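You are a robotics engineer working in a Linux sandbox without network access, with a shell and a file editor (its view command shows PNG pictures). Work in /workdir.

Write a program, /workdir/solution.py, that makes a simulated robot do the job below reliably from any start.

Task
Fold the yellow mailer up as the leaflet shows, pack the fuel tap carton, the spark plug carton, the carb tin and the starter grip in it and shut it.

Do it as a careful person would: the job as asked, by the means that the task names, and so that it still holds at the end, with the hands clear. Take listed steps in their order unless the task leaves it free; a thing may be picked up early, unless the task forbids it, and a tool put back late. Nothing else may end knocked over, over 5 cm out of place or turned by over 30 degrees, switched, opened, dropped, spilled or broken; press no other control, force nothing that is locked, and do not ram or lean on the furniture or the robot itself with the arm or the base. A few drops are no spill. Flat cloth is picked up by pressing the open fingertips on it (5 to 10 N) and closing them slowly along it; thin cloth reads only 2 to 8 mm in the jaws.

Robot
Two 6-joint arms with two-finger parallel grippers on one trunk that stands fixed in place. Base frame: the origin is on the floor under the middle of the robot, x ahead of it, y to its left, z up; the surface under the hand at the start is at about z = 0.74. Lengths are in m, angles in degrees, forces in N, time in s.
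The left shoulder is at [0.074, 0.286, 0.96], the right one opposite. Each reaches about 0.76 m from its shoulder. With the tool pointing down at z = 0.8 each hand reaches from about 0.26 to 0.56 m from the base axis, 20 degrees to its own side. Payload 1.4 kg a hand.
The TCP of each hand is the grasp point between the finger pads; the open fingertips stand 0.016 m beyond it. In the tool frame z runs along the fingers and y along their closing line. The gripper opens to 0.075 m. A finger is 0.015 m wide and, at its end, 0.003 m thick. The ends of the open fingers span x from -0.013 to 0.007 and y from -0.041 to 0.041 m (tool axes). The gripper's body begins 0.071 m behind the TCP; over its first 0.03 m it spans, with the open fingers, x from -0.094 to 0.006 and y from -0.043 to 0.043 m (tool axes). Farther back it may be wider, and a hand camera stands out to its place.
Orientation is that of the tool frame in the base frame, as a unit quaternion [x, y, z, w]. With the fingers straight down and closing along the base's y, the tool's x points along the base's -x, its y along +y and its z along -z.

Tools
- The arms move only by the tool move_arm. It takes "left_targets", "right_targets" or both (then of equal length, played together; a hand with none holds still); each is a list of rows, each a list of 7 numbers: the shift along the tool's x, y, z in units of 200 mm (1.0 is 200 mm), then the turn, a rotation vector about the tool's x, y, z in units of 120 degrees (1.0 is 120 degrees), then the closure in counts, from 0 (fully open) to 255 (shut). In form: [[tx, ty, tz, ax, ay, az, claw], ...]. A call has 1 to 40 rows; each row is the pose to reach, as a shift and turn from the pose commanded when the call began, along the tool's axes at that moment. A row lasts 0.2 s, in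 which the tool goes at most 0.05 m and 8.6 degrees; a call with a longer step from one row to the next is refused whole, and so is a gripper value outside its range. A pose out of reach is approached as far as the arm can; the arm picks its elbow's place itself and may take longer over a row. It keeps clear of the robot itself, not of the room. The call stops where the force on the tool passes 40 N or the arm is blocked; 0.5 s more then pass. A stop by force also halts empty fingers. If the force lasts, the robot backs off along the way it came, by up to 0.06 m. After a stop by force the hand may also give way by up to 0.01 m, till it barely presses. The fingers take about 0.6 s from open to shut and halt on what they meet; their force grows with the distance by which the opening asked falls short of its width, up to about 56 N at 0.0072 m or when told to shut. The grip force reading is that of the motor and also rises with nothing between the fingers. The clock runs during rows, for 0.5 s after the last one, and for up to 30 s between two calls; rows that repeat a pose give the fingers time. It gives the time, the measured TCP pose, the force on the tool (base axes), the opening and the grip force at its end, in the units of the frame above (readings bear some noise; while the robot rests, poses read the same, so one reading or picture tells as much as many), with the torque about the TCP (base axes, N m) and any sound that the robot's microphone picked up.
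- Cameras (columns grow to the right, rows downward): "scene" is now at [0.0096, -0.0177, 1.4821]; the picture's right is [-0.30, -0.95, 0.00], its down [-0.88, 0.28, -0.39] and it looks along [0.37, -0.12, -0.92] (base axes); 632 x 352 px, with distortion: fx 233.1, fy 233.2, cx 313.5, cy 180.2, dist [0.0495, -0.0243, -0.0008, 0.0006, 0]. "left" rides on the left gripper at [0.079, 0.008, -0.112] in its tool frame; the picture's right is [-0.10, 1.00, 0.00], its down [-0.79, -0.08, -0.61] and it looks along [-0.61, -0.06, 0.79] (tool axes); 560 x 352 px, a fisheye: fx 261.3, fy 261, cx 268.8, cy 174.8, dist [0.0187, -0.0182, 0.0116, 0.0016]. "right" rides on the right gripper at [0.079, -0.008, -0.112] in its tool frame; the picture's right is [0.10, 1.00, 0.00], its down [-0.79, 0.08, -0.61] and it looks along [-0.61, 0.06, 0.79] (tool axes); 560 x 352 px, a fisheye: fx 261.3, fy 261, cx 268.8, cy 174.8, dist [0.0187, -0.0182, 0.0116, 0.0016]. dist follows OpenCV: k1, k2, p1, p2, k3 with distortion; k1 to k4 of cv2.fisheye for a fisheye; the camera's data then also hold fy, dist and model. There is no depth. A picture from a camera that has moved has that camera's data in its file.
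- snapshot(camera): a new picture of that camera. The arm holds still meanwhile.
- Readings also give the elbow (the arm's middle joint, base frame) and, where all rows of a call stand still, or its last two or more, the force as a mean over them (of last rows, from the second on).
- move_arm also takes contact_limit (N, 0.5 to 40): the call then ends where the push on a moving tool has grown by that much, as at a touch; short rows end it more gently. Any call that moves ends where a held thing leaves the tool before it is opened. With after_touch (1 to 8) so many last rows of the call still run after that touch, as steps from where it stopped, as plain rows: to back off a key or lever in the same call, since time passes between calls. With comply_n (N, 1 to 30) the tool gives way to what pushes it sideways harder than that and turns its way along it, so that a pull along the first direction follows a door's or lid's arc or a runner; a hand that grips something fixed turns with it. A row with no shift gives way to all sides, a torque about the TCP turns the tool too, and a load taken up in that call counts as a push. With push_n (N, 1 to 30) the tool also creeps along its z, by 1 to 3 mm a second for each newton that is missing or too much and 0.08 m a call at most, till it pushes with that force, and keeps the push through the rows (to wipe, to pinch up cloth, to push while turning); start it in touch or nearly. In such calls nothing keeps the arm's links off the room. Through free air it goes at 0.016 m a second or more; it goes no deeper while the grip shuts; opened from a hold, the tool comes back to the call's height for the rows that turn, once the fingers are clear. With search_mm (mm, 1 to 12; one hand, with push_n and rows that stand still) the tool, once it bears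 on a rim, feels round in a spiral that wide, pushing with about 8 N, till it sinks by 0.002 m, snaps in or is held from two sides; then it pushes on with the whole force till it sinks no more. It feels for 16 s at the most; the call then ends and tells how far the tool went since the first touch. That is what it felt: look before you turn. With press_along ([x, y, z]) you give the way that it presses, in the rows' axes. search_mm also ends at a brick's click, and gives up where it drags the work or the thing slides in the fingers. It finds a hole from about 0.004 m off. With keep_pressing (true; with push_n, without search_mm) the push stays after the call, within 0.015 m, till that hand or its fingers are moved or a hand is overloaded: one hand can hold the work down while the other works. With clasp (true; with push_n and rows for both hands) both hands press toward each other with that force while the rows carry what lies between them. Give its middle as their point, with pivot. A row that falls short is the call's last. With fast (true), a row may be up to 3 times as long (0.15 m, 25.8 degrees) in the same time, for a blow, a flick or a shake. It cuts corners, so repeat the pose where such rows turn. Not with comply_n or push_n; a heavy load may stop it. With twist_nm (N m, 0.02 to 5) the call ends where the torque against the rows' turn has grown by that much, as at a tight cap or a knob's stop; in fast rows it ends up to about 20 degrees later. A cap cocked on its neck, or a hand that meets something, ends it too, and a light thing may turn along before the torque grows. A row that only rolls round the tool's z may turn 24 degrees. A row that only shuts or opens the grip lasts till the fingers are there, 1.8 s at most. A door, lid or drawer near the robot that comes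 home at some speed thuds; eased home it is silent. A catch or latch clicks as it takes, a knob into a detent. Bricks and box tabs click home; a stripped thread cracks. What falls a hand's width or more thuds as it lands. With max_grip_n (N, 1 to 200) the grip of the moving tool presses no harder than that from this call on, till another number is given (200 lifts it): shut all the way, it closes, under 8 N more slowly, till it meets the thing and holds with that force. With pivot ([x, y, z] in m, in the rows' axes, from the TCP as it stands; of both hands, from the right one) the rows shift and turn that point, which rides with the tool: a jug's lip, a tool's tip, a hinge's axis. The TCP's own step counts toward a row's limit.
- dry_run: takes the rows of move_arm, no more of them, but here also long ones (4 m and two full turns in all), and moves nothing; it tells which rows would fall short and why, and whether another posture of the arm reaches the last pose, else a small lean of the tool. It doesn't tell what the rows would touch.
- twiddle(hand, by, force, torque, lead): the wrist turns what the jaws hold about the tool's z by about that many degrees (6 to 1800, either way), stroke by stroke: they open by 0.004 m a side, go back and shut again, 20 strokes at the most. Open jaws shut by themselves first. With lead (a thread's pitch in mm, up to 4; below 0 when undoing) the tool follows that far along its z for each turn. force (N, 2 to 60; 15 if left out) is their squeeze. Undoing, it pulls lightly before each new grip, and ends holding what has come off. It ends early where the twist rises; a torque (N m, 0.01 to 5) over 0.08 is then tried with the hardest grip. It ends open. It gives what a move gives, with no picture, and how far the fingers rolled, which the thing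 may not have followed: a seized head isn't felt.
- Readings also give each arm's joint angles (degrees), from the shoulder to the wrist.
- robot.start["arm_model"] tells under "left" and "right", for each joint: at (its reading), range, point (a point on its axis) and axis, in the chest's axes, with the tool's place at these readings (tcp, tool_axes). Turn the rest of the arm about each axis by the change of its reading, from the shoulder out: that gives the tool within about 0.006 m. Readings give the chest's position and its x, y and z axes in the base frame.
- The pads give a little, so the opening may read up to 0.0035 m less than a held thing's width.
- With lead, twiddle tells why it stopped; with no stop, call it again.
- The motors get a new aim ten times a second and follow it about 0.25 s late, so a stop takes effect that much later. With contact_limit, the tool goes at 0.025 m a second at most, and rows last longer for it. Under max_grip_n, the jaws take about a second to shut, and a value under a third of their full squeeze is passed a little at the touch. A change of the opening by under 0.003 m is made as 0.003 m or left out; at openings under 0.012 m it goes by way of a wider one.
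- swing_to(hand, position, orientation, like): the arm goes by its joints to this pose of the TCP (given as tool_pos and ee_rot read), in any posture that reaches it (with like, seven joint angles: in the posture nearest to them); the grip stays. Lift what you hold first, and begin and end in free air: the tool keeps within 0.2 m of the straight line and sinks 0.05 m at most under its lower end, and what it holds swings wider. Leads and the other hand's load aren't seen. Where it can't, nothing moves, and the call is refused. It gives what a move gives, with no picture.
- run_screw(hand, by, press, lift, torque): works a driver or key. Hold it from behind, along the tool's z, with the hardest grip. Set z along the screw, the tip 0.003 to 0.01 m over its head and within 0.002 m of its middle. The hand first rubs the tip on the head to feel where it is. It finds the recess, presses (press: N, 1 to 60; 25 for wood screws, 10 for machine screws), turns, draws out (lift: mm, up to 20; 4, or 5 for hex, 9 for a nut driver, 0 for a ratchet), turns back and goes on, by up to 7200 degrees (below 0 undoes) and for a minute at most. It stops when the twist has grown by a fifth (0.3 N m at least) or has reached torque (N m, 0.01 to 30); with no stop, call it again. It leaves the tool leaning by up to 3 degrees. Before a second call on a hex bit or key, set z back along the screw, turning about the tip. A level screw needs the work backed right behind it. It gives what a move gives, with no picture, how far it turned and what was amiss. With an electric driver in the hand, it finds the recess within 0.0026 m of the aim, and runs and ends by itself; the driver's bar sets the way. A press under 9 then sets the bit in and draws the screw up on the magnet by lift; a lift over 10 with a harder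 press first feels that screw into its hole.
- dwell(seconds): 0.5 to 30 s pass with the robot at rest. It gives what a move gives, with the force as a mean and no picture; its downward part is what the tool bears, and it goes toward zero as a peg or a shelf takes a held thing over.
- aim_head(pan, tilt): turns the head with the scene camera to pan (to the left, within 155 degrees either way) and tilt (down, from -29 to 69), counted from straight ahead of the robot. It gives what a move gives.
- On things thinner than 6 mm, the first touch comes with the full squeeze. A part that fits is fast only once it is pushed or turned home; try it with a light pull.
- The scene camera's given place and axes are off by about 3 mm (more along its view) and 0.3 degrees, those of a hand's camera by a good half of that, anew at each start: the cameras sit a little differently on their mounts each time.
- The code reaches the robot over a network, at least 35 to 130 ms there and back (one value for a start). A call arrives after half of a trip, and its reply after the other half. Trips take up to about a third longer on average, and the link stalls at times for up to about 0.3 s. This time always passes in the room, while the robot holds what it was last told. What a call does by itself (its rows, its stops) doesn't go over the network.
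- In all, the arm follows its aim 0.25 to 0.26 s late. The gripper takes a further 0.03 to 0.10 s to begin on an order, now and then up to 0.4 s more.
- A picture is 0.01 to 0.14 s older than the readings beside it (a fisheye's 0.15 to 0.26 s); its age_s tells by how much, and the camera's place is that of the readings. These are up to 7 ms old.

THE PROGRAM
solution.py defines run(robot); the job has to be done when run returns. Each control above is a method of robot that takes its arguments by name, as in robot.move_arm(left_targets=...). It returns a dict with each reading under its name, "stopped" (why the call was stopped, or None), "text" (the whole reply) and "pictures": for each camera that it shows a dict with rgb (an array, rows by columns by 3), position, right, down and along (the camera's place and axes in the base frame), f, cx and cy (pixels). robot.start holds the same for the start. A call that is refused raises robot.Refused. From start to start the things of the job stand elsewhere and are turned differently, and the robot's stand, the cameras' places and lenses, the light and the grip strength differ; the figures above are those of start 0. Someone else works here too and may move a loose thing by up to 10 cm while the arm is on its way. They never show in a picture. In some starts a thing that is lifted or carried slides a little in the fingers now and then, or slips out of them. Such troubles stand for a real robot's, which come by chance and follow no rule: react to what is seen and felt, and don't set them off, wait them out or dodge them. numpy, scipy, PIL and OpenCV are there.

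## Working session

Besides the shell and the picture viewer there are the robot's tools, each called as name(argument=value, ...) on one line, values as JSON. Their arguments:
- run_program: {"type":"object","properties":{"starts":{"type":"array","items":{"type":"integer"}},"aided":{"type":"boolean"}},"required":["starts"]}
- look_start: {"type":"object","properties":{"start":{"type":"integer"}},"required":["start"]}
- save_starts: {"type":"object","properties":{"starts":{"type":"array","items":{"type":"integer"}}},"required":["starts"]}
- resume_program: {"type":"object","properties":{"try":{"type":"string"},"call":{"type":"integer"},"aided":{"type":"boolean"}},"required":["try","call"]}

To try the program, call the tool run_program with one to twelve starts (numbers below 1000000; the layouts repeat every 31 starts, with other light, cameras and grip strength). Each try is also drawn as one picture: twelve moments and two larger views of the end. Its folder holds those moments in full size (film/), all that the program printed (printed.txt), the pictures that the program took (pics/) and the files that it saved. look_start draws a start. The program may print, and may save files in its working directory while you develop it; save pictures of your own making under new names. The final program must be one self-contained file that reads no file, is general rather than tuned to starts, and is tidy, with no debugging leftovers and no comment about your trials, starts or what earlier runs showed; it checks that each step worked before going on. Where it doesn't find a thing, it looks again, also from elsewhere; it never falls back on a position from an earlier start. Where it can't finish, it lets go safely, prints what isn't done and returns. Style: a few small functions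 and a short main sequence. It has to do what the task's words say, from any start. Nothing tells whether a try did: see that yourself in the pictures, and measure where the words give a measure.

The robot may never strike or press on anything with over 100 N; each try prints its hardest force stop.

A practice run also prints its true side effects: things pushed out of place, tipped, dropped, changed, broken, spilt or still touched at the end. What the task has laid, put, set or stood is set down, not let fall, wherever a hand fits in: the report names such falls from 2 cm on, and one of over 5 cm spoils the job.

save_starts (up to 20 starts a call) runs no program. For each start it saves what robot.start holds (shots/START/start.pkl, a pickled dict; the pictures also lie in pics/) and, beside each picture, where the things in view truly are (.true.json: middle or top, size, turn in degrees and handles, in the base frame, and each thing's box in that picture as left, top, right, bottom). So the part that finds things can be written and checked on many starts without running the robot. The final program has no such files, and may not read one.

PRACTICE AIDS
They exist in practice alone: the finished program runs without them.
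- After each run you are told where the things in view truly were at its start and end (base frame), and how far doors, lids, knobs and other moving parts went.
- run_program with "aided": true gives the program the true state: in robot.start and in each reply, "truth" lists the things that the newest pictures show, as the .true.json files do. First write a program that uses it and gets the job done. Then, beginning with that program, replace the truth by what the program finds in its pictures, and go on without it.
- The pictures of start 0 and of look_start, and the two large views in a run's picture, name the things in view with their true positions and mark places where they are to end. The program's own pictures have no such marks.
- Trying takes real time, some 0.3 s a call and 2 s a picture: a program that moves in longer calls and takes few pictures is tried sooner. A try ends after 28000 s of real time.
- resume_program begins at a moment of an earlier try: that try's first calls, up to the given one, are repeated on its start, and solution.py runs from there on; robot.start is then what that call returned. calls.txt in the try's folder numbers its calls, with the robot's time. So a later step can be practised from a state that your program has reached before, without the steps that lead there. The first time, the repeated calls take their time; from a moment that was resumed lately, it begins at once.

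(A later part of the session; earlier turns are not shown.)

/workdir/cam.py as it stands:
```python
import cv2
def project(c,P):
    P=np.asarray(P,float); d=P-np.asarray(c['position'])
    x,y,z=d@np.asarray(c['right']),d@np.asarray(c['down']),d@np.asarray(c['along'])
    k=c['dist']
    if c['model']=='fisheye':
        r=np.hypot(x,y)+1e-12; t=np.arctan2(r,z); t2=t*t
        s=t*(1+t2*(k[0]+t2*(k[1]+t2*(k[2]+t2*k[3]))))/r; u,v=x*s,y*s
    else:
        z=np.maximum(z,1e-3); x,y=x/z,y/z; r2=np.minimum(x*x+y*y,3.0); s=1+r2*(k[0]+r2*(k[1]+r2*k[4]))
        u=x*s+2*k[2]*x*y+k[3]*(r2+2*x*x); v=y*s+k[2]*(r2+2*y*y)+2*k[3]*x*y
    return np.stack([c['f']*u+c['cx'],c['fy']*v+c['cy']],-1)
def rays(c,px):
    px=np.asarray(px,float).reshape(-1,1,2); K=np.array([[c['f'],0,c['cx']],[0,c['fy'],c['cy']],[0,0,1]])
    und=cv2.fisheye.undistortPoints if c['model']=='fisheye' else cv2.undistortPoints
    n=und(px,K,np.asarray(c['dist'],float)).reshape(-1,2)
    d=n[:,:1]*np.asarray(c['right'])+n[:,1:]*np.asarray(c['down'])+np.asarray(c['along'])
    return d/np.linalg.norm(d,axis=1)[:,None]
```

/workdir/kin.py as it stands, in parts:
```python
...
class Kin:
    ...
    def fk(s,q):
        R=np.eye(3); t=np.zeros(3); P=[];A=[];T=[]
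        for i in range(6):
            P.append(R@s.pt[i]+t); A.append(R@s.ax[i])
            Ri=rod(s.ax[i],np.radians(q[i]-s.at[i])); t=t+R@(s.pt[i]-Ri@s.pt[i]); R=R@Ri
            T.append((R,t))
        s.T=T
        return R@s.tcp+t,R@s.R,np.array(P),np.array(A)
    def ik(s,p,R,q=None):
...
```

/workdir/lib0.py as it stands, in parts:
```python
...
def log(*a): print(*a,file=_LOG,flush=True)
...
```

View /workdir/v/a.png

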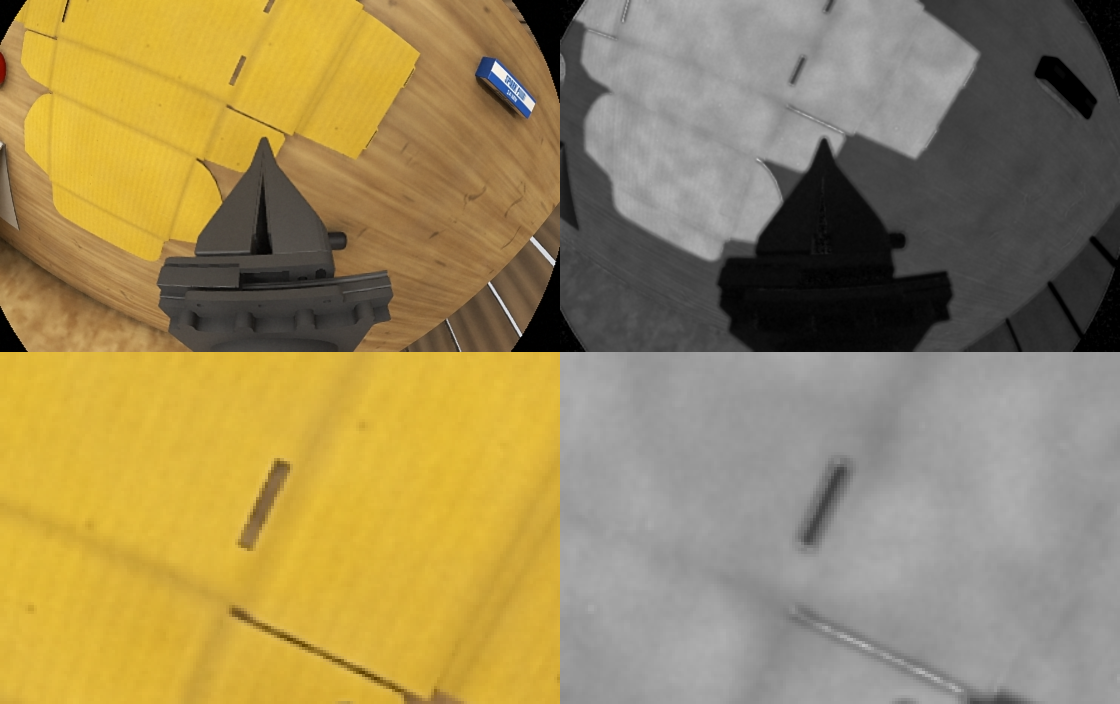

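```bash
cd /workdir; cat > cal1.py <<'E'
import pickle,numpy as np,sys
from scipy import ndimage
from scipy.optimize import least_squares
exec(open('kin.py').read()); exec(open('cam.py').read())
np.set_printoptions(precision=2,suppress=True,linewidth=200)
def rz(a): return Rot.from_euler('z',a,degrees=True).as_matrix()
def blankpose(truth):
    T={t['name'][14:]:t for t in truth if t['name'].startswith('yellow mailer')}
    piv={'back wall':(66.5,0),'front wall':(-66.5,0),'left back ear':(98.7,104.9),'left front ear':(-98.7,104.9),'right back ear':(98.7,-104.9),'right front ear':(-98.7,-104.9),'left inner wall':(0,178.1),'right inner wall':(0,-178.1),'left outer wall':(0,108.2),'right outer wall':(0,-108.2),'left wall top':(0,171.2),'right wall top':(0,-171.2),'lid':(129.5,0),'tuck flap':(259.5,0)}
    A=np.array([piv[n] for n in piv if n in T])/1000; Bq=np.array([T[n]['pivot'][:2] for n in piv if n in T])
    s=least_squares(lambda x:(A@rz(x[2])[:2,:2].T+x[:2]-Bq).ravel(),[*T['']['centre'][:2],T['']['yaw']+90]).x
    return s
def feat(rgb):
    f=cv2.GaussianBlur(rgb.astype(np.float32),(0,0),0.6)+8
    return np.log(f[...,1]/f[...,2])
def moved(c,x):
    c=dict(c); R=Rot.from_rotvec(x[3:]).as_matrix()
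    for k in ('right','down','along'): c[k]=R@c[k]
    c['position']=c['position']+x[:3]; return c
def samples(half,step=5):
    P=[];T=[]
    for sg in (1,-1):
        for a,b in half:
            a=np.array(a,float)*[1,sg];b=np.array(b,float)*[1,sg]; L=np.linalg.norm(b-a); n=max(1,int(L/step))
            for k in range(n): P.append(a+(b-a)*(k+.5)/n); T.append((b-a)/L*sg)
    return np.array(P),np.array(T)
def fit(c,bp,half):
    P2,T2=samples(half); R=rz(bp[2]); o=np.array([bp[0],bp[1],0.74])
    N=np.c_[-T2[:,1],T2[:,0],0*T2[:,0]]@R.T   # outward
    F=feat(c['rgb']); x=np.zeros(6)
    for reach in (30,20,10,5,3,3):
        cc=moved(c,x)
        P=np.c_[P2/1000,0*P2[:,0]]@R.T+o
        facing=((cc['position']-P)*N).sum(1)>0
        P[:,2]+=np.where(facing,0.0,0.003)
        uv=project(cc,P); t=project(cc,P+np.c_[T2,0*T2[:,0]]@R.T*1e-3)-uv; t/=np.linalg.norm(t,axis=1)[:,None]
        n=np.c_[-t[:,1],t[:,0]]; n*=np.sign(((project(cc,P+N*1e-3)-uv)*n).sum(1))[:,None]
        s=np.arange(-reach-3,reach+3.1,0.5); Q=uv[:,None]+s[None,:,None]*n[:,None]
        v=ndimage.map_coordinates(F,[Q[...,1],Q[...,0]],order=1,cval=np.nan)
        g=np.nan_to_num(v[:,4:-8]-v[:,8:-4]); ins,out=v[:,:-12],v[:,12:]
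        g=np.where((out>0.25)&(ins>0.75),g,0); k=g.argmax(1); i=np.arange(len(k)); ok=(g[i,k]>0.15)&(k>0)&(k<g.shape[1]-1)
        k=np.clip(k,1,g.shape[1]-2); den=g[i,k-1]-2*g[i,k]+g[i,k+1]-1e-9
        d=s[6:-6][k]+0.25*(g[i,k-1]-g[i,k+1])/den; tgt=uv+d[:,None]*n
        ok&=~facing|(reach>5)
        r=least_squares(lambda x:np.r_[((project(moved(c,x),P[ok])-tgt[ok])*n[ok]).sum(1),x[:3]/0.01,x[3:]/0.05],x,loss='cauchy',f_scale=reach/6,x_scale=[.01]*3+[.05]*3); x=r.x
    return x,ok.sum(),np.median(np.abs(r.fun[:-6]))
def rect(c,bp,res=0.5,z=0.743):
    X,Y=np.meshgrid(np.arange(330,-140,-res),np.arange(250,-250-res/2,-res),indexing='ij')
    P=np.stack([X,Y,0*X],-1)/1000@rz(bp[2]).T+[bp[0],bp[1],z]
    uv=project(c,P).astype(np.float32); o=cv2.remap(c['rgb'],uv[...,0],uv[...,1],cv2.INTER_LINEAR).astype(np.float32)
    d=P-c['position']; dist=np.linalg.norm(d,axis=-1); w=(d[...,2]/dist)**2/dist**4*((o[...,0]-o[...,2])>50)
    return o,w
half=[((-129.5,15),(-129.5,100)),((-112,167),(-75,167)),((-62,182),(-62,236)),((-15,239),(15,239)),((62,236),(62,182)),((75,167),(112,167)),((195,151),(232,151)),((315,80),(315,0))]
if __name__=='__main__':
    acc=0;W=0
    for run in ('006_start20','006_start23'):
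        d=pickle.load(open(f'runs/{run}/data.pkl','rb')); bp=blankpose(sum([r['truth'] for _,r,_ in d],[])); print(bp*[1000,1000,1])
        for h,r,cmd in d[1:]:
            c=r['pictures'][h]; x,n,e=fit(c,bp,half)
            if n>35 and e<0.6:
                o,w=rect(moved(c,x),bp); acc=acc+o*w[...,None]; W=W+w
            print(n,round(e,2),end=' | ')
    o=acc/(W[...,None]+1e-9); np.save('v/avg.npy',o); cv2.imwrite('v/a.png',o[...,::-1])
E
python3 cal1.py
```

```text
[410.86 -61.1    0.95]
48 0.33 | 57 0.21 | 74 0.33 | 78 0.26 | 77 0.18 | 22 0.08 | 53 0.32 | 69 0.24 | 59 0.43 | 79 0.26 | 92 0.27 | 44 0.17 | 93 0.24 | 48 0.21 | 72 0.35 | 87 0.2 | 66 0.16 | 83 0.2 | 94 0.1 | 61 0.31 | 66 0.38 | 88 0.22 | 88 0.28 | 95 0.35 | 65 0.28 | 38 0.25 | 75 0.27 | 81 0.35 | 54 0.27 | 97 0.18 | 92 0.29 | 86 0.29 | 91 0.38 | 60 0.2 | 51 0.2 | 96 0.31 | 65 0.29 | 45 0.3 | 55 0.19 | 69 0.29 | 54 0.17 | 81 0.28 | 102 0.3 | 82 0.38 | [355.72 -13.26  -4.33]
71 0.54 | 69 0.48 | 56 0.21 | 89 0.37 | 34 0.45 | 62 0.83 | 70 0.49 | 76 0.39 | 34 0.51 | 113 0.44 | 62 0.38 | 50 0.43 | 95 0.37 | 60 0.48 | 60 0.36 | 64 0.6 | 65 0.61 | 50 0.38 | 100 0.57 | 88 0.44 | 96 0.55 | 63 0.38 | 75 0.35 | 52 0.47 | 73 0.56 | 60 0.31 | 66 0.33 | 65 0.27 | 70 0.43 | 103 0.53 | 68 0.38 | 50 0.19 | 102 0.58 | 62 0.65 | 76 0.54 | 63 0.27 | 51 0.63 | 66 0.53 | 54 0.3 | 47 0.51 | 80 0.38 | 78 0.29 | 89 0.39 | 66 0.51 | [ WARN:0@8.439] global loadsave.cpp:1063 imwrite_ Unsupported depth image for selected encoder is fallbacked to CV_8U.
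```

View /workdir/v/a.png

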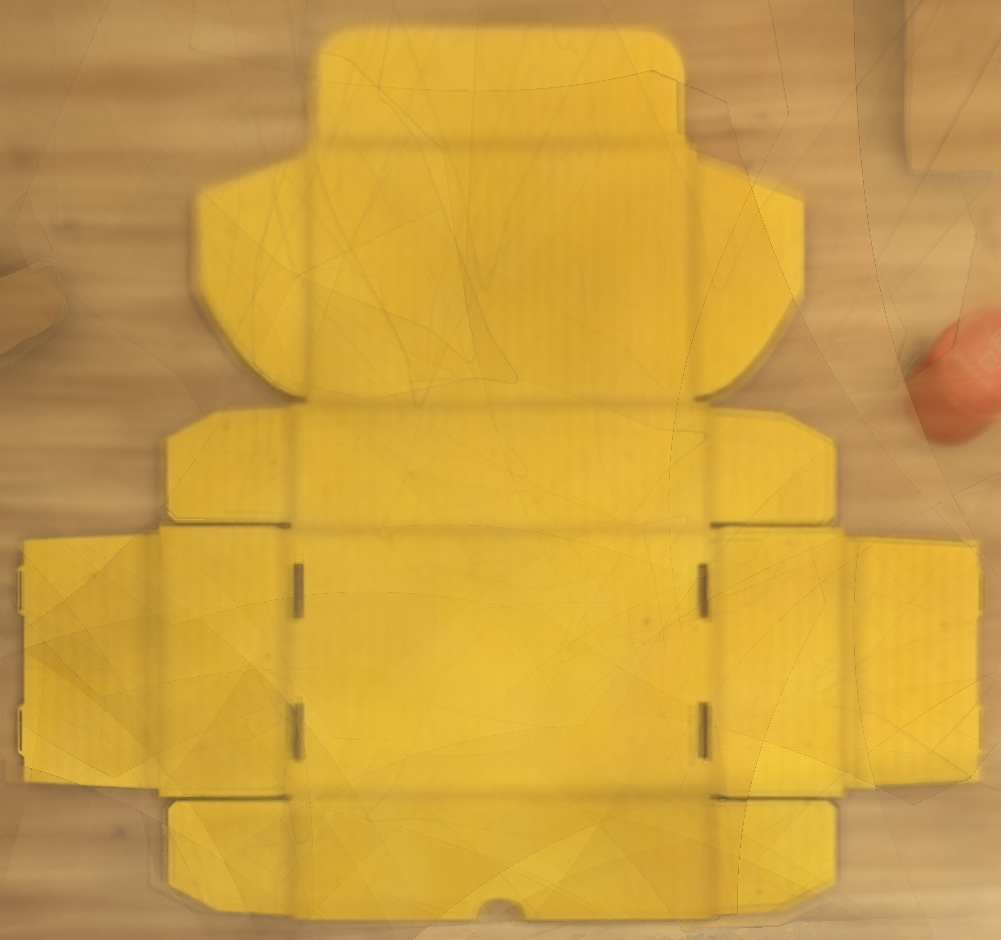

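```bash
cd /workdir; cat > cal2.py <<'E'
exec(open('cal1.py').read().split("if __name__")[0])
half=[((-129.5,15),(-129.5,100)),((-126,110),(-126,140)),((-124.5,145),(-111,165)),((-108,167.3),(-76,167.3)),((-63.5,182),(-60.5,236)),((-15,238.5),(15,238.5)),((60.5,236),(63.5,182)),((76,167.3),(108,167.3)),((111,165),(124.5,145)),((126,140),(126,115)),((152,130),(180,150)),((186,152),(232,152)),((236,149),(253,102)),((263,93),(295,92.5)),((316.5,72),(316.5,0))]
if __name__=='__main__':
    out={}; acc=0;W=0
    for run in sys.argv[1:]:
        d=pickle.load(open(f'runs/{run}/data.pkl','rb')); bp=blankpose(sum([r['truth'] for _,r,_ in d],[]))
        for h,r,cmd in d[1:]:
            c=r['pictures'][h]; x,n,e=fit(c,bp,half)
            if n>45 and e<0.6:
                o,w=rect(moved(c,x),bp); acc=acc+o*w[...,None]; W=W+w
                out.setdefault((run,h),[]).append((c,moved(c,x),cmd,n,e))
    pickle.dump(out,open('cal.pkl','wb'))
    o=acc/(W[...,None]+1e-9); np.save('v/avg.npy',o)
    F=feat(o)
    for a,b in half:
        P,T=samples([(a,b)],3); N=np.c_[-T[:,1],T[:,0]]; s=np.arange(-5,5,.1); Q=P[:,None]+s[None,:,None]*N[:,None]
        v=ndimage.map_coordinates(F,[(330-Q[...,0])*2,(250-Q[...,1])*2],order=1); k=np.abs(v-(v[:,:1]+v[:,-1:])/2).argmin(1)
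        print(a,b,s[k][:len(k)//2].mean().round(1),s[k][len(k)//2:].mean().round(1),end=';  ')
E
python3 cal2.py 006_start20 006_start23
cat > cal3.py <<'E'
exec(open('cal1.py').read().split("if __name__")[0])
out=pickle.load(open('cal.pkl','rb'))
def camRT(c): return c['position'],Rot.from_matrix(np.array([c['right'],c['down'],c['along']]).T).as_matrix()
DATA={}
for (run,h),L in out.items():
    st=pickle.load(open(f"shots/{run.split('start')[1]}/start.pkl",'rb')); K=Kin(st,h)
    p0,R0=np.array(st[h+'_tool_pos']),Rot.from_quat(st[h+'_ee_rot']).as_matrix(); cp,cR=camRT(st['pictures'][h])
    mR=R0.T@cR; mp=R0.T@(cp-p0); rows=[]
    for c,ct,cmd,n,e in L:
        cp,cR=camRT(c); R=cR@mR.T; p=cp-R@mp; q,_=K.ik(p,R,K.ik(*cmd)[0])
        cp,cR=camRT(ct); Rt=cR@mR.T; pt=cp-Rt@mp; qt,_=K.ik(pt,Rt,q)
        rows.append((q,p,R,pt,Rt,qt))
    DATA[run,h]=(K,rows)
if __name__=='__main__':
  for k,(K,rows) in DATA.items():
    print(k)
    for q,p,R,pt,Rt,qt in rows[:12]: print(q.round(0),((pt-p)*1000).round(1),Rot.from_matrix(Rt@R.T).as_rotvec(degrees=True).round(1),(qt-q).round(1))
E
python3 cal3.py
```

```text
(-129.5, 15) (-129.5, 100) 0.2 0.1;  (-126, 110) (-126, 140) 0.1 0.5;  (-124.5, 145) (-111, 165) 0.1 0.6;  (-108, 167.3) (-76, 167.3) -0.2 -0.0;  (-63.5, 182) (-60.5, 236) 0.3 0.5;  (-15, 238.5) (15, 238.5) -0.3 -0.4;  (60.5, 236) (63.5, 182) -0.4 -0.1;  (76, 167.3) (108, 167.3) -0.4 -0.2;  (111, 165) (124.5, 145) -0.2 0.1;  (126, 140) (126, 115) -0.2 -0.0;  (152, 130) (180, 150) -0.4 -0.8;  (186, 152) (232, 152) -0.7 -0.7;  (236, 149) (253, 102) -0.3 -0.6;  (263, 93) (295, 92.5) 0.2 -0.8;  (316.5, 72) (316.5, 0) 0.0 0.1;  ('006_start20', 'left')
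[30. 58. 64. 31. 81. 34.] [-0.2 17.  -8.5] [ 3.4  3.3 -0.4] [-1.2  3.1 -5.6  7.3  0.6 -2.1]
[ 35.  37. 102.  33.  76. -90.] [ 4.3 13.5 -5.6] [ 2.7  3.2 -0.5] [-1.8  3.1 -4.6  6.3  0.2 -2.4]
[ 62.  36. 101.  45. 116. -58.] [12.9 14.6 -2.8] [ 5.2  1.7 -0.7] [-2.3  2.6 -2.5  3.8  1.1 -3.3]
[21. 56. 54. 71. 81. 54.] [-0.9 11.2 -1.9] [ 1.7  3.1 -0.9] [-1.   3.9 -6.5  6.4  0.6 -1.8]
[24. 65. 42. 71. 79. -5.] [ 0.  14.7 -0. ] [ 2.2  3.4 -0.4] [ -1.3   6.2 -11.5   9.5   0.6  -1.6]
[25. 57. 66. 32. 90. 10.] [-1.4 14.1 -5.8] [ 3.   3.7 -0.5] [-1.   3.4 -6.4  7.6  0.5 -1.8]
[29. 61. 66. 23. 71. 95.] [  0.5  15.9 -14.1] [ 3.1  3.5 -0.5] [-1.4  3.  -5.1  7.4  0.1 -2.3]
[ 44.  68.  32.  67.  68. -23.] [ 3.4 20.7 -9.9] [ 4.1  2.3 -0.2] [ -1.4   6.7 -11.4   9.9   1.1  -2. ]
[ 43.  26. 108.  43.  87. -52.] [ 7.1 14.1 -2.4] [ 3.5  2.7 -0.9] [-2.   3.1 -3.6  5.   0.7 -2.9]
[ 46.  63.  56.  72.  81. -13.] [12.  17.3  0.4] [ 3.8  2.6 -0.5] [-2.1  5.6 -9.4  8.7  1.4 -2.3]
[34. 44. 92. 49. 71. 26.] [ 6.  15.2 -0.5] [ 2.8  2.7 -0.7] [-1.8  3.  -4.5  6.1  1.1 -2.5]
[ 28.   9. 134.  15.  73.   8.] [ 4.5 17.5 -7.1] [ 2.3  3.5 -1.1] [-3.3  3.6 -3.5  5.4 -1.  -4.5]
('006_start20', 'right')
[ 44.  19. 118.  23. 112.  62.] [-1.2 -9.6 -5.5] [-1.6  2.1  0.5] [-1.2  0.8 -0.3  1.6 -0.8 -1.6]
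[21. 41. 95. 42. 77. 64.] [-2.1 -5.6  0.3] [-0.3  2.2  0.3] [-0.8  1.2 -1.8  3.1 -0.5 -1.1]
[ 23.  29. 104.  40. 101.  46.] [-2.  -5.2 -0.6] [-0.4  2.7 -0. ] [-0.9  1.5 -2.1  3.2 -0.8 -0.9]
[ 28.  55.  67.  45. 113.   5.] [-4.  -6.8 -2. ] [-0.9  2.3 -0.1] [-0.6  1.  -1.5  2.8 -0.3 -0.4]
[35. 56. 65. 50. 95. 84.] [ -2.4 -10.   -3.6] [-1.3  2.1  0.2] [-0.9  0.9 -1.2  2.6 -0.3 -1.1]
[ 35.  32.  91.  43. 103.  19.] [-2.8 -8.6 -3.3] [-1.2  2.2  0.1] [-0.9  0.9 -0.8  2.2 -0.5 -0.9]
[-14.   8. 155.  -7.  56.  66.] [-2.5  3.1  4.5] [1.  2.8 0. ] [ 0.5 -0.8 -1.7  5.1 -0.1  0.6]
[ 12.  21. 117.  31.  61. -75.] [-1.5 -6.3 -2.5] [-0.3  2.8  0.2] [-1.1  2.  -2.6  4.1 -0.4 -1.4]
[ 7. 31. 97. 35. 78. 86.] [-3.3 -1.9 -2.4] [-0.1  2.   0.1] [-0.3  0.9 -1.3  2.5 -0.2 -0.3]
[ 39.  47.  65.  82. 113.  90.] [-0.2 -7.  -0.7] [-1.   1.7 -0. ] [-0.8  0.9 -1.1  1.7 -0.1 -0.9]
[ 32.  33. 104.   9.  81.  -3.] [-3.1 -8.6 -7. ] [-1.5  2.6  0.5] [-0.9  1.2 -1.4  3.4 -0.8 -1.1]
[ 42.  52.  71.  47.  87. -68.] [  0.1 -13.7  -3.4] [-1.8  2.1 -0.1] [-1.3  0.9 -1.1  3.1 -0.2 -1.1]
('006_start23', 'left')
[ 44.  17. 122.  36. 116.  84.] [ -8.  -10.7   2.6] [-3.8 -2.7 -0.7] [ 2.  -3.4  4.1 -4.7 -0.7  1.5]
[31. 62. 61. 53. 61. 74.] [-8.8  0.1  7.1] [-4.4 -4.1 -1.2] [  0.1  -6.4  12.  -10.8  -1.8  -1. ]
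[ 64.  37.  88.  46.  76. -53.] [ -5.6 -11.3   8.3] [-3.7 -0.5 -1.4] [ 0.9 -2.1  1.7 -3.2 -1.3 -0.3]
[ 48.  25. 119.  15.  93. -62.] [ -8.7 -11.    7.8] [-4.1 -2.8 -1.3] [ 1.8 -3.4  4.7 -6.2 -0.4  0.7]
[42. 67. 48. 61. 66. 36.] [-8.2 -6.7  1.3] [-4.4 -4.  -1. ] [  1.1  -7.2  13.8 -12.6  -0.5   0.1]
[46. 42. 91. 48. 93. 19.] [-5.9 -9.4  1.1] [-4.1 -2.3 -0.9] [ 1.1 -3.5  5.2 -6.2 -1.1  0.2]
[ 14.  21. 111.  20.  79.  -8.] [-6.5 -3.  16.2] [-1.1 -4.6 -1.3] [ 0.6 -5.6  5.2 -4.2 -0.3 -0.6]
[ 55.  60.  40.  72. 107.  10.] [ -9.9 -10.9   1.4] [-3.9 -1.6 -1.4] [ 1.4 -6.1 10.9 -9.  -0.9  0.1]
[ 29.  13. 140.  -5.  86. -11.] [-3.2 -0.2 11.2] [-3.3 -4.  -2.6] [-0.8 -4.4  5.  -5.4 -2.7 -2.3]
[ 12.  20. 113.  28.  70.   4.] [-6.1 -4.  10.6] [-1.6 -5.2 -1.1] [ 0.6 -5.6  6.  -5.8 -0.5 -0.3]
[27. 71. 36. 67. 79. 62.] [-2.8 -4.   9.6] [-3.8 -5.8 -0.8] [  0.3 -11.3  20.5 -16.   -0.7  -0.4]
[ 31.  25. 105.  44.  81.  -4.] [-4.1 -9.1  4. ] [-3.2 -4.  -1. ] [ 1.3 -4.3  5.2 -6.1 -0.6  0.4]
('006_start23', 'right')
[ 22.  17. 128.   9.  83.  40.] [-1.6 -0.1  0.7] [-0.6 -0.5  1.1] [ 0.3 -0.4  0.3 -0.   0.3 -1. ]
[ 51.  32. 111.  10.  83.  25.] [-0.  -4.3 -2.2] [-0.5 -1.   0.9] [-0.  -0.4  1.1 -0.8  0.6 -1.3]
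[ 64.  14. 121.  53. 104. -74.] [ 3.7  8.3 10.7] [-2.8  0.4  1.2] [ 0.6  2.6 -5.4  5.3  0.9 -0.5]
[ 63.  49.  82.  40. 102. -66.] [ 0.6 -2.8 -0.6] [-1.5  0.1  1.8] [-0.1  0.2 -0.1  0.9  0.3 -2. ]
[ 49.  25. 116.  11.  78. -68.] [ 0.8 -2.5 -0.3] [-1.1 -0.2  1.5] [-0.2  0.1 -0.5  1.5 -0.  -2. ]
[ 30.  18. 119.  45.  90.  77.] [-1.1 -0.2  0.3] [-0.  -0.5  1.5] [ 0.3 -0.4  0.4 -0.4  0.3 -1.2]
[ 43.  31.  95.  42.  63. -48.] [-1.3 -2.7  0.1] [-0.6 -1.2  0.6] [ 0.3 -0.8  1.1 -0.4  1.2 -0.5]
[ 27.  -1. 137.  17.  85.  -2.] [-2.   0.7 -1.1] [-0.4 -0.6  1.2] [ 0.6 -0.4  0.7 -0.6  0.3 -0.8]
[ 44.  21. 128.  13.  75. -25.] [ 2.6 -1.2  1.3] [-0.6 -0.5  1.2] [-0.1  0.1 -0.7  1.1  0.4 -1.5]
[ 46.  32. 109.   3.  80. -79.] [-2.  -3.8 -0.4] [-1.2 -0.7  1.2] [ 0.1 -0.5  0.8  0.4  0.5 -1.8]
[ 34.  61.  59.  69. 106. -61.] [ 2.6 -0.3  1.3] [0.3 1.  1. ] [-0.4  0.6 -1.7  1.3 -0.6 -1.5]
[ 31.  21. 108.  32.  78.  28.] [-2.7 -0.3 -0.7] [-0.6 -1.1  0.9] [ 0.7 -0.8  1.1 -0.8  1.  -0.6]
```

```bash
cd /workdir; cat > cal4.py <<'E'
exec(open('cal3.py').read().split("if __name__")[0])
def twist(a,pt,p): return np.r_[np.cross(a,p-pt)*1000,a*200]*np.pi/180
def design(K,q,parts):
    p,R,P,A=K.fk(q); C=[]; names=[]
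    def add(n,v): C.append(v); names.append(n)
    if 'off' in parts:
        for i in range(6): add(f'o{i}',twist(A[i],P[i],p))
    if 'base' in parts:
        for i in range(2): add(f'b{i}',twist(np.eye(3)[i],P[0],p))
    if 'basep' in parts:
        for i in range(3): add(f'bp{i}',np.eye(6)[i])
    if 'mount' in parts:
        cp=p+R@[0.079,0,-0.112]
        for i in range(2): add(f'mr{i}',twist(R[:,i],cp,p))
        for i in range(3): add(f'mp{i}',np.r_[R[:,i],0,0,0])
    if 'grav' in parts:
        ms=[(1.4,(P[1]+P[2])/2,2),(1.0,(P[2]+P[3])/2,3),(0.8,(P[3]+P[5])/2,4),(0.7,p-R[:,2]*0.11,6)]
        for i in (1,2,3,4):
            t=sum(np.cross(c-P[i],[0,0,-9.8*m])@A[i] for m,c,j in ms if j>i); add(f'g{i}',twist(A[i],P[i],p)*t)
    if 'gain' in parts:
        for i in range(6): add(f'k{i}',twist(A[i],P[i],p)*(q[i]-[30,40,90,40,90,0][i])/57)
    if 'mis' in parts:
        for i in (1,2,3,4):
            e1=np.cross(A[i],A[i+1] if i>=3 else P[i+1]-P[i]); e1/=np.linalg.norm(e1); e2=np.cross(A[i],e1)
            add(f'x{i}',twist(e1,P[i],p)); add(f'y{i}',twist(e2,P[i],p))
    return np.array(C).T,names
if __name__=='__main__':
 for parts in (['off'],['off','base'],['off','base','basep'],['off','base','mount'],['off','base','basep','mount'],['off','base','basep','mount','grav'],['off','base','basep','mount','gain'],['off','base','basep','mount','mis']):
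  print(parts)
  for k,(K,rows) in DATA.items():
    A=[];y=[]
    for q,p,R,pt,Rt,qt in rows:
        a,names=design(K,q,parts); A.append(a); y.append(np.r_[(pt-p)*1000,Rot.from_matrix(Rt@R.T).as_rotvec()*200])
    A=np.vstack(A);y=np.concatenate(y); n=A.shape[1]
    x=least_squares(lambda x:np.r_[A@x-y,x*0.3],np.zeros(n),loss='soft_l1',f_scale=1).x; e=(A@x-y).reshape(-1,6)
    print('  ',k[0][-2:],k[1][0],(np.median(np.abs(e),0)*1.48).round(1),' '.join(f'{a}={b:.1f}' for a,b in zip(names,x)) if len(parts)>3 else '')
E
python3 cal4.py
```

```text
Traceback (most recent call last):
  File "/workdir/cal4.py", line 1, in <module>
    exec(open('cal3.py').read().split("if __name__")[0])
    ~~~~^^^^^^^^^^^^^^^^^^^^^^^^^^^^^^^^^^^^^^^^^^^^^^^^
  File "<string>", line 1
    exec(open('cal1.py').read().split("
                                      ^
SyntaxError: unterminated string literal (detected at line 1)
```

```bash
cd /workdir; sed -i '1s/.*/from cal1 import */' cal2.py cal3.py; sed -i '1s/.*/from cal3 import */' cal4.py; python3 cal4.py
```

```text
['off']
   20 l [3.1 3.8 2.2 0.9 1.6 0.9] 
   20 r [1.5 2.3 1.  1.1 1.2 1. ] 
   23 l [2.8 4.8 4.9 2.  1.6 1.2] 
   23 r [2.1 3.1 1.5 1.4 1.7 1.3] 
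['off', 'base']
   20 l [3.1 3.2 1.8 1.  1.9 0.8] 
   20 r [1.5 2.6 1.  1.  1.  0.9] 
   23 l [2.8 4.4 5.3 2.1 1.1 1.2] 
   23 r [1.4 2.2 0.9 1.4 1.4 1.5] 
['off', 'base', 'basep']
   20 l [1.8 2.  0.9 0.7 1.1 0.9] 
   20 r [1.1 1.9 0.6 1.  0.9 0.8] 
   23 l [2.4 1.8 1.6 2.1 0.8 1.5] 
   23 r [1.9 1.6 0.7 1.2 1.6 1.5] 
['off', 'base', 'mount']
   20 l [3.2 3.3 1.9 1.  1.9 0.7] 
   20 r [1.2 1.5 1.  0.9 1.  0.8] 
   23 l [2.9 4.3 5.1 2.2 1.7 2. ] 
   23 r [1.3 1.3 0.9 1.3 1.3 1.2] 
['off', 'base', 'basep', 'mount']
   20 l [1.3 0.9 0.8 1.  0.8 0.7] o0=-0.3 o1=2.1 o2=-0.7 o3=4.7 o4=-0.5 o5=-0.9 b0=0.2 b1=-1.9 bp0=15.0 bp1=0.7 bp2=-4.8 mr0=-0.2 mr1=-0.2 mp0=0.1 mp1=1.9 mp2=-2.8
   20 r [0.8 1.1 0.3 0.9 0.7 0.6] o0=-0.0 o1=1.1 o2=0.3 o3=1.9 o4=-0.5 o5=-0.0 b0=-0.1 b1=-0.9 bp0=8.8 bp1=-2.5 bp2=-0.4 mr0=-0.3 mr1=0.1 mp0=1.2 mp1=-0.4 mp2=-3.2
   23 l [2.6 2.6 1.9 2.  0.8 1.8] o0=-0.4 o1=-0.1 o2=0.8 o3=-4.9 o4=-1.5 o5=-1.3 b0=0.3 b1=-0.9 bp0=-17.8 bp1=1.8 bp2=0.7 mr0=0.4 mr1=0.1 mp0=0.8 mp1=0.8 mp2=-2.8
   23 r [1.8 1.2 1.  1.3 1.  1.1] o0=-0.1 o1=1.4 o2=0.5 o3=-0.3 o4=0.0 o5=-1.4 b0=0.3 b1=-1.3 bp0=1.4 bp1=3.1 bp2=1.0 mr0=-0.4 mr1=-0.3 mp0=1.1 mp1=0.1 mp2=-2.1
['off', 'base', 'basep', 'mount', 'grav']
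   20 l [1.1 1.2 0.7 0.9 0.5 0.8] o0=-0.3 o1=2.5 o2=-1.4 o3=4.6 o4=-0.5 o5=-0.9 b0=-0.0 b1=-2.0 bp0=14.2 bp1=1.7 bp2=-2.2 mr0=-0.1 mr1=0.1 mp0=0.6 mp1=2.0 mp2=-0.2 g1=-0.0 g2=0.1 g3=0.9 g4=1.2
   20 r [0.8 1.4 0.3 0.7 0.6 0.6] o0=-0.1 o1=1.4 o2=0.0 o3=2.0 o4=-0.5 o5=-0.1 b0=0.0 b1=-1.0 bp0=7.7 bp1=-2.5 bp2=0.1 mr0=-0.3 mr1=0.3 mp0=1.4 mp1=-0.4 mp2=-2.2 g1=-0.0 g2=-0.0 g3=0.6 g4=0.6
   23 l [1.9 2.1 1.9 2.4 0.9 1.5] o0=-0.3 o1=-2.0 o2=0.7 o3=-4.4 o4=-1.3 o5=-1.3 b0=0.2 b1=-0.5 bp0=-16.2 bp1=0.8 bp2=-2.3 mr0=0.4 mr1=0.0 mp0=0.7 mp1=0.8 mp2=-2.2 g1=0.1 g2=0.1 g3=0.5 g4=-0.3
   23 r [1.1 1.1 1.1 1.3 0.8 1.1] o0=-0.1 o1=0.1 o2=-0.5 o3=-0.2 o4=-0.1 o5=-1.3 b0=0.2 b1=-1.2 bp0=2.6 bp1=3.2 bp2=0.3 mr0=-0.3 mr1=-0.1 mp0=1.3 mp1=-0.1 mp2=-0.5 g1=0.1 g2=0.3 g3=0.4 g4=0.9
['off', 'base', 'basep', 'mount', 'gain']
   20 l [0.4 1.1 0.8 0.9 0.5 0.9] o0=-0.3 o1=1.5 o2=-0.6 o3=4.8 o4=-0.4 o5=-0.9 b0=0.3 b1=-1.6 bp0=15.0 bp1=1.2 bp2=-5.0 mr0=-0.0 mr1=-0.2 mp0=-0.5 mp1=1.7 mp2=-1.3 k0=-0.3 k1=-0.7 k2=-0.9 k3=-1.1 k4=-0.2 k5=0.0
   20 r [0.5 1.  0.4 0.7 0.6 0.5] o0=-0.2 o1=1.5 o2=-0.4 o3=2.1 o4=-0.6 o5=-0.1 b0=-0.1 b1=-0.7 bp0=6.1 bp1=-2.7 bp2=0.2 mr0=-0.3 mr1=0.1 mp0=0.9 mp1=-0.4 mp2=-3.0 k0=-0.7 k1=-0.5 k2=-0.4 k3=-0.7 k4=-0.2 k5=-0.1
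   23 l [2.5 1.5 1.9 2.  0.7 1.5] o0=-0.4 o1=-1.3 o2=1.3 o3=-4.7 o4=-1.4 o5=-1.4 b0=0.4 b1=-0.3 bp0=-17.3 bp1=0.7 bp2=-2.0 mr0=0.3 mr1=0.0 mp0=-0.0 mp1=0.6 mp2=-3.2 k0=-0.6 k1=0.0 k2=-0.5 k3=-0.5 k4=0.1 k5=0.1
   23 r [1.8 1.  0.9 0.9 0.6 0.8] o0=-0.2 o1=0.2 o2=1.4 o3=-0.0 o4=-0.1 o5=-1.4 b0=0.3 b1=-1.2 bp0=4.0 bp1=4.6 bp2=-0.7 mr0=-0.3 mr1=-0.3 mp0=1.1 mp1=0.1 mp2=0.2 k0=0.4 k1=0.2 k2=-0.5 k3=-0.7 k4=-0.9 k5=0.0
['off', 'base', 'basep', 'mount', 'mis']
   20 l [0.9 1.3 0.6 0.8 1.  0.6] o0=0.6 o1=2.0 o2=-0.6 o3=4.5 o4=-3.8 o5=1.0 b0=0.3 b1=-1.9 bp0=13.7 bp1=-0.9 bp2=-4.3 mr0=-0.2 mr1=-0.2 mp0=-0.1 mp1=1.6 mp2=-2.6 x1=-0.5 y1=-0.1 x2=-0.3 y2=0.2 x3=0.1 y3=-3.4 x4=-0.0 y4=1.6
   20 r [0.9 1.4 0.3 0.8 0.7 0.5] o0=-0.3 o1=1.1 o2=0.1 o3=2.0 o4=0.3 o5=0.2 b0=-0.1 b1=-0.8 bp0=8.2 bp1=-2.3 bp2=-0.8 mr0=-0.3 mr1=0.1 mp0=1.2 mp1=-0.4 mp2=-3.1 x1=-0.1 y1=0.1 x2=-0.1 y2=0.1 x3=0.3 y3=1.0 x4=-0.1 y4=0.1
   23 l [2.8 1.5 1.9 1.7 0.9 1. ] o0=-1.1 o1=-0.5 o2=1.0 o3=-5.1 o4=-0.8 o5=-2.1 b0=0.6 b1=-0.8 bp0=-16.5 bp1=2.5 bp2=1.3 mr0=0.4 mr1=0.0 mp0=0.9 mp1=1.6 mp2=-2.1 x1=0.3 y1=0.4 x2=0.6 y2=0.4 x3=0.2 y3=0.2 x4=-0.2 y4=-1.1
   23 r [1.9 1.2 1.1 1.2 1.  0.8] o0=-0.3 o1=1.4 o2=0.4 o3=0.3 o4=0.6 o5=-1.8 b0=0.3 b1=-1.2 bp0=1.9 bp1=2.8 bp2=1.2 mr0=-0.4 mr1=-0.3 mp0=1.0 mp1=-0.0 mp2=-2.9 x1=-0.0 y1=-0.2 x2=0.1 y2=0.2 x3=-0.2 y3=0.7 x4=0.7 y4=-0.4
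```

```bash
cd /workdir; mkdir -p src; cat > src/a_geom.py <<'E'
import cv2
import numpy as np
from scipy import ndimage
from scipy.spatial.transform import Rotation

# Lengths are in mm and angles in degrees; a pose is a 4x4 matrix.
EX, EY, EZ = np.eye(3)
SIDE = {'left': 1, 'right': -1}


def unit(v):
    v = np.asarray(v, float)
    return v / (np.linalg.norm(v, axis=-1, keepdims=True) + 1e-12)


def frame(rot=np.eye(3), at=(0, 0, 0)):
    pose = np.eye(4)
    pose[:3, :3], pose[:3, 3] = rot, at
    return pose


def shift(x=0, y=0, z=0):
    return frame(at=(x, y, z))


def turn(axis, angle, about=(0, 0, 0)):
    rot = cv2.Rodrigues(np.asarray(axis, float) * np.radians(angle))[0]
    return frame(rot, about - rot @ np.asarray(about, float))


def inv(pose):
    return frame(pose[:3, :3].T, -pose[:3, :3].T @ pose[:3, 3])


def apply(pose, points):
    return np.asarray(points, float) @ pose[:3, :3].T + pose[:3, 3]


def rotvec(rot):
    return Rotation.from_matrix(rot).as_rotvec(degrees=True)


def gap(a, b):
    """Shift and turn (a rotation vector) that take pose a to pose b."""
    return np.r_[b[:3, 3] - a[:3, 3], rotvec(b[:3, :3] @ a[:3, :3].T)]


def nudge(pose, step):
    return frame(turn(step[3:], 1)[:3, :3] @ pose[:3, :3], pose[:3, 3] + step[:3])


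def twist(axis, about, at):
    """What one degree about an axis does to a pose at a point."""
    return np.r_[np.radians(np.cross(axis, at - about)), axis]
E
cat > src/b_arm.py <<'E'


class Arm:
    """One arm's kinematics, and a model of how its true pose differs from its readings."""
    JOINTS = [0, 1, 3, 4, 5, 6]
    MIDDLE = np.array([30, 40, 90, 40, 90, 0])
    # Expected size of: joint offsets, joint gains, sag per N m, base tilt, base shift, camera shift, camera turn.
    SPREAD = np.r_[0.7, 1.5, 1.5, 4, 1.5, 1.5, [0.5] * 6, 0.1, 0.15, 0.6, 0.6, 0.5, 1, 12, 4, 4, [1.5] * 3, [0.25] * 3]

    def __init__(self, start, name):
        model, chest = start['arm_model'][name], np.array(start['chest position'])
        self.name, self.side = name, SIDE[name]
        self.at, self.range, self.axes = (np.array(model[k])[self.JOINTS] for k in ('at', 'range', 'axis'))
        self.axes = unit(self.axes)
        self.points = 1000 * (np.array(model['point'])[self.JOINTS] + chest)
        self.home = frame(Rotation.from_matrix(np.transpose(model['tool_axes'])).as_matrix(), 1000 * (model['tcp'] + chest))
        self.error = np.zeros(len(self.SPREAD))
        self.read(start)
        self.command, self.aim, self.opening = self.reading, self.q, 75
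        self.mount = inv(self.reading) @ camera_pose(start['pictures'][name])

    def read(self, reply):
        name = self.name
        self.reading = frame(Rotation.from_quat(reply[name + '_ee_rot']).as_matrix(), 1000 * np.array(reply[name + '_tool_pos']))
        self.q = self.solve(self.reading, np.array(reply[name + '_joint angles'])[self.JOINTS], self.nominal)[0]
        self.width, self.force = 1000 * reply[name + '_grip_width'], np.array(reply[name + '_force'])

    def nominal(self, q):
        """The tool's pose at these joint angles, with each joint's place and axis."""
        pose, points, axes = np.eye(4), [], []
        for point, axis, angle in zip(self.points, self.axes, q - self.at):
            points.append(apply(pose, point))
            axes.append(pose[:3, :3] @ axis)
            pose = pose @ turn(axis, angle, point)
        return pose @ self.home, np.array(points), np.array(axes)

    def joint_terms(self, q):
        """How each offset, gain and sag coefficient enters the joint angles."""
        tool, points, axes = self.nominal(q)
        masses = np.array([1.4, 1.0, 0.8, 0.7])
        centres = np.array([points[1:3].mean(0), points[2:4].mean(0), points[3::2].mean(0), apply(tool, [0, 0, -110])])
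        torque = [np.cross(masses[i:] @ (centres[i:] - points[i + 1]), -0.0098 * EZ) @ axes[i + 1] for i in range(4)]
        return np.c_[np.eye(6), np.diag((q - self.MIDDLE) / 57), np.eye(6)[:, 1:5] * torque]

    def actual(self, q):
        """Like nominal, for where the arm truly is at these readings."""
        error = self.error
        tool, points, axes = self.nominal(q + self.joint_terms(q) @ error[:16])
        base = shift(*error[18:21]) @ turn([*error[16:18], 0], 1, self.points[0])
        return base @ tool, apply(base, points), axes @ base[:3, :3].T

    def camera(self, q):
        """The hand camera's true pose, and its change with each term of the error."""
        tool, points, axes = self.actual(q)
        pose = tool @ self.mount @ nudge(np.eye(4), self.error[21:])
        at, rot = pose[:3, 3], pose[:3, :3]
        joints = np.array([twist(a, p, at) for a, p in zip(axes, points)]).T
        return pose, np.c_[joints @ self.joint_terms(q), twist(EX, points[0], at), twist(EY, points[0], at),
                           np.eye(6)[:, :3], np.kron(np.eye(2), rot)]

    def solve(self, pose, q, forward):
        """Joint angles near q that give this pose, and by how much they miss it."""
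        weight = np.array([1, 1, 1, 3, 3, 3])
        for _ in range(40):
            tool, points, axes = forward(q)
            miss = gap(tool, pose) * weight
            if np.linalg.norm(miss) < 0.03:
                break
            jac = np.c_[np.radians(np.cross(axes, tool[:3, 3] - points)), axes].T * weight[:, None]
            step = jac.T @ np.linalg.solve(jac @ jac.T + 0.01 * np.eye(6), miss)
            q = np.clip(q + step * min(1, 25 / np.abs(step).max()), *self.range.T)
        return q, np.linalg.norm(miss)

    @property
    def pose(self):
        return self.actual(self.q)[0]


def camera_pose(picture):
    axes = np.transpose([picture[k] for k in ('right', 'down', 'along')])
    return frame(Rotation.from_matrix(axes).as_matrix(), 1000 * np.asarray(picture['position']))
E
cat > fitarm.py <<'E'
import pickle,sys
exec(open('src/a_geom.py').read()); exec(open('src/b_arm.py').read())
np.set_printoptions(precision=2,suppress=True,linewidth=200)
out=pickle.load(open('cal.pkl','rb')); E={}
for (run,h),L in out.items():
    s=int(run.split('start')[1]); st=pickle.load(open(f"shots/{s}/start.pkl",'rb')); a=Arm(st,h)
    obs=[]
    for c,ct,cmd,n,e in L:
        q=a.solve(camera_pose(c)@inv(a.mount),a.at,a.nominal)[0]; obs.append((q,camera_pose(ct)))
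    W=np.array([1,1,1,4,4,4.])
    for it in range(6):
        A=[];y=[]
        for q,T in obs:
            P,J=a.camera(q); r=gap(P,T)*W; w=1/np.sqrt(1+(r@r)/12); A.append(J*W[:,None]*w); y.append(r*w)
        A=np.vstack(A+[np.diag(1/a.SPREAD)]); yy=np.concatenate(y+[-a.error/a.SPREAD]); a.error+=np.linalg.lstsq(A,yy)[0]
    print(s,h,np.std(y,0),a.error); E.setdefault(s,{})[h]=a.error.round(3).tolist()
open('src/dev_err.py','w').write('ERR=%r\n'%E)
E
python3 fitarm.py
cat > src/dev.py <<'E'
import json,pickle
_LOG=open('log.txt','w')
def log(*a): print(*a,file=_LOG,flush=True)
np.set_printoptions(precision=1,suppress=True,linewidth=200)
SH={'front wall':'F','back wall':'B','left front ear':'LFe','right front ear':'RFe','left back ear':'LBe','right back ear':'RBe','left outer wall':'Lo','right outer wall':'Ro','left wall top':'Lt','right wall top':'Rt','left inner wall':'Li','right inner wall':'Ri','lid':'lid','left lid wing':'Lw','right lid wing':'Rw','tuck flap':'tuck'}
DOWN=turn(EY,180)
def tool(x,y,z,yaw=0,pitch=0,roll=0,lean=0):
    "pose of the fingertip; pitch>0 tips point away from the camera side; lean>0: tips point to +y of the yaw frame"
    return shift(x,y,z)@turn(EZ,yaw)@turn(EX,lean)@turn(EY,-pitch)@DOWN@turn(EZ,roll)@shift(3,0,-16)
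def tip(T): return apply(T,[-3,0,16])
class Dev:
    def __init__(s,robot,err=None,state=None):
        s.robot=robot; s.pics=[]
        if state: s.arms,s.box=state
        else:
            s.arms={h:Arm(robot.start,h) for h in SIDE}
            for h in SIDE: s.arms[h].error=np.array(err[h])
            s.see(robot.start,True)
        s.n=0
    def see(s,r,setbox=False):
        o=[]; T={t['name'][14:]:t for t in r['truth'] if t['name'].startswith('yellow mailer')}
        if '' in T:
            t=T['']; o.append(f"{t['centre']} yaw {t['yaw']} tilt {t['tilt']}")
            if setbox: s.box=shift(1000*t['centre'][0],1000*t['centre'][1],740)@turn(EZ,t['yaw']+90)
        return ' '.join(o+[f"{SH[n]}={T[n]['now']:.0f}" for n in SH if n in T and abs(T[n]['now'])>0.6])
    def snap(s,cam='scene',setbox=False):
        r=s.robot.snapshot(camera=cam); s.n+=1
        log(f'  pic{len(s.pics)}',cam,s.see(r,setbox)); s.pics.append((cam,r['pictures'][cam],r['truth'],{h:a.q for h,a in s.arms.items()},{h:a.width for h,a in s.arms.items()}))
        return r
    def save(s): pickle.dump(s.pics,open('pics.pkl','wb'))
    def go(s,left=None,right=None,speed=30,quiet=False,**kw):
        "each: list of (pose in box frame, opening) way points, same count"
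        way={h:(w if isinstance(w,list) else [w]) for h,w in (('left',left),('right',right)) if w is not None}
        rows={h:[] for h in way}; last={h:(s.arms[h].command,s.arms[h].opening) for h in way}; qs={h:s.arms[h].aim for h in way}
        for i in range(len(next(iter(way.values())))):
            nxt={}
            for h in way:
                a=s.arms[h]; w=way[h][i]; T,op=w if isinstance(w,tuple) else (w,last[h][1])
                qs[h],miss=a.solve(s.box@T,qs[h],a.actual)
                if miss>1: log('  IK MISS',h,round(miss,1),qs[h])
                nxt[h]=(a.nominal(qs[h])[0],op)
            g={h:gap(last[h][0],nxt[h][0]) for h in way}
            n=int(max(max(np.linalg.norm(v[:3])/speed,np.linalg.norm(v[3:])/7) for v in g.values()))+1
            for h in way:
                for k in range(1,n+1): rows[h].append((nudge(last[h][0],g[h]*k/n),last[h][1]+(nxt[h][1]-last[h][1])*k/n))
            last=nxt
        N=len(next(iter(rows.values())))
        for j in range(0,N,40):
            args={}
            for h in way:
                a=s.arms[h]; args[h+'_targets']=[]
                for T,op in rows[h][j:j+40]:
                    d=inv(a.command)@T; args[h+'_targets'].append([*map(float,d[:3,3]/200),*map(float,rotvec(d[:3,:3])/120),float(np.clip(255*(1-op/75),0,255))])
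                a.command,a.opening=T,op
            r=s.robot.move_arm(**args,**kw); s.n+=1
            for a in s.arms.values(): a.read(r)
            if r['stopped'] or 'out of reach' in r['text']:
                log('STOP',r['stopped'],[l[-110:] for l in r['text'].split('\n') if 'reach' in l])
                for h in way: s.arms[h].command=s.arms[h].reading; qs[h]=s.arms[h].q
                break
        for h in way:
            a=s.arms[h]; a.aim=qs[h]; w=way[h][-1]; T=w[0] if isinstance(w,tuple) else w
            if not quiet: log(f'{s.n} go',h[0],tip(T),'->',tip(inv(s.box)@a.pose),'F',a.force@s.box[:3,:3],'w',round(a.width,1),*[l for l in r['text'].split('\n') if 'sound' in l or 'hear' in l])
        return r
E
cat > m.py <<'E'
def run(robot):
    d=Dev(robot,ERR[20])
    # look at the left gripper
    d.go(left=(tool(30,90,110,yaw=-45),0),right=(tool(-20,-130,110,yaw=60,pitch=20),75))
    d.go(right=(tool(20,-60,120,yaw=60,pitch=50),75))
    for yaw,op in ((-120,0),(-75,0),(-30,0),(15,0),(60,0),(60,75),(-30,75),(-120,75)):
        d.go(left=(tool(60,60,100,yaw=yaw),op),quiet=True); robot.dwell(seconds=0.5); d.snap('right')
    d.go(left=(tool(30,60,60,yaw=-45),0),right=(tool(-100,-130,110,yaw=60,pitch=0),0))
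    for z in (10,5,0,-5,-12): d.go(left=tool(30,60,z,yaw=-45))
    R=lambda x,z,l=-20:tool(x,-50,z,yaw=90,lean=l)
    d.go(right=R(-145,40)); d.snap('right')
    for z in (8,4,0,-3): d.go(right=R(-145,z))
    d.snap('right')
    for x in (-135,-130,-125): d.go(right=R(x,-2)); d.snap('right')
    for a in (8,16,30,45,60,75,90):
        t=np.radians(a); d.go(right=R(-66.5-56*np.cos(t),-1+50*np.sin(t)),speed=5); d.snap('right')
    d.snap('left')
    d.go(right=R(-150,70)); d.snap('right'); robot.dwell(seconds=10); d.snap('right')
    d.save()
E
cat > mk.sh <<'E'
cat src/a_geom.py src/b_arm.py src/dev_err.py src/dev.py m.py > solution.py
E
sh mk.sh
```

```text
20 left [0.88 1.14 0.67 0.61 0.45 0.63] [-0.36  1.74 -0.61  4.84 -0.44 -1.07 -0.2  -0.2  -0.6  -0.52  0.01  0.04 -0.04 -0.02  0.47  0.31  0.38 -1.44 14.41  0.93 -4.9   1.42  0.38 -0.71 -0.09  0.12  0.02]
20 right [0.68 1.03 0.65 0.64 0.57 0.54] [-0.01  1.19 -0.14  2.01 -0.53  0.01 -0.45 -0.22 -0.29 -0.37 -0.14 -0.13 -0.01  0.02  0.17  0.14 -0.12 -0.66  7.62 -3.63  0.2  -0.15  0.16 -2.17  0.12  0.18  0.16]
23 left [1.26 1.26 1.15 0.91 0.88 0.8 ] [ -0.45  -0.42   0.02  -4.42  -1.43  -1.36  -0.53   0.11  -0.15  -0.24   0.03  -0.03   0.01   0.05   0.18   0.11   0.14  -0.41 -20.19   2.    -1.1    0.16   0.89  -1.3   -0.01  -0.16  -0.09]
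23 right [1.16 1.28 0.78 0.68 0.89 0.82] [-0.   -0.47  0.78  0.02 -0.18 -1.17  0.34  0.29 -0.21 -0.28 -0.71  0.03  0.03  0.16  0.36  0.11  0.11 -1.2   4.44  3.45 -0.81  0.23 -1.44  0.58 -0.18  0.13  0.05]
```

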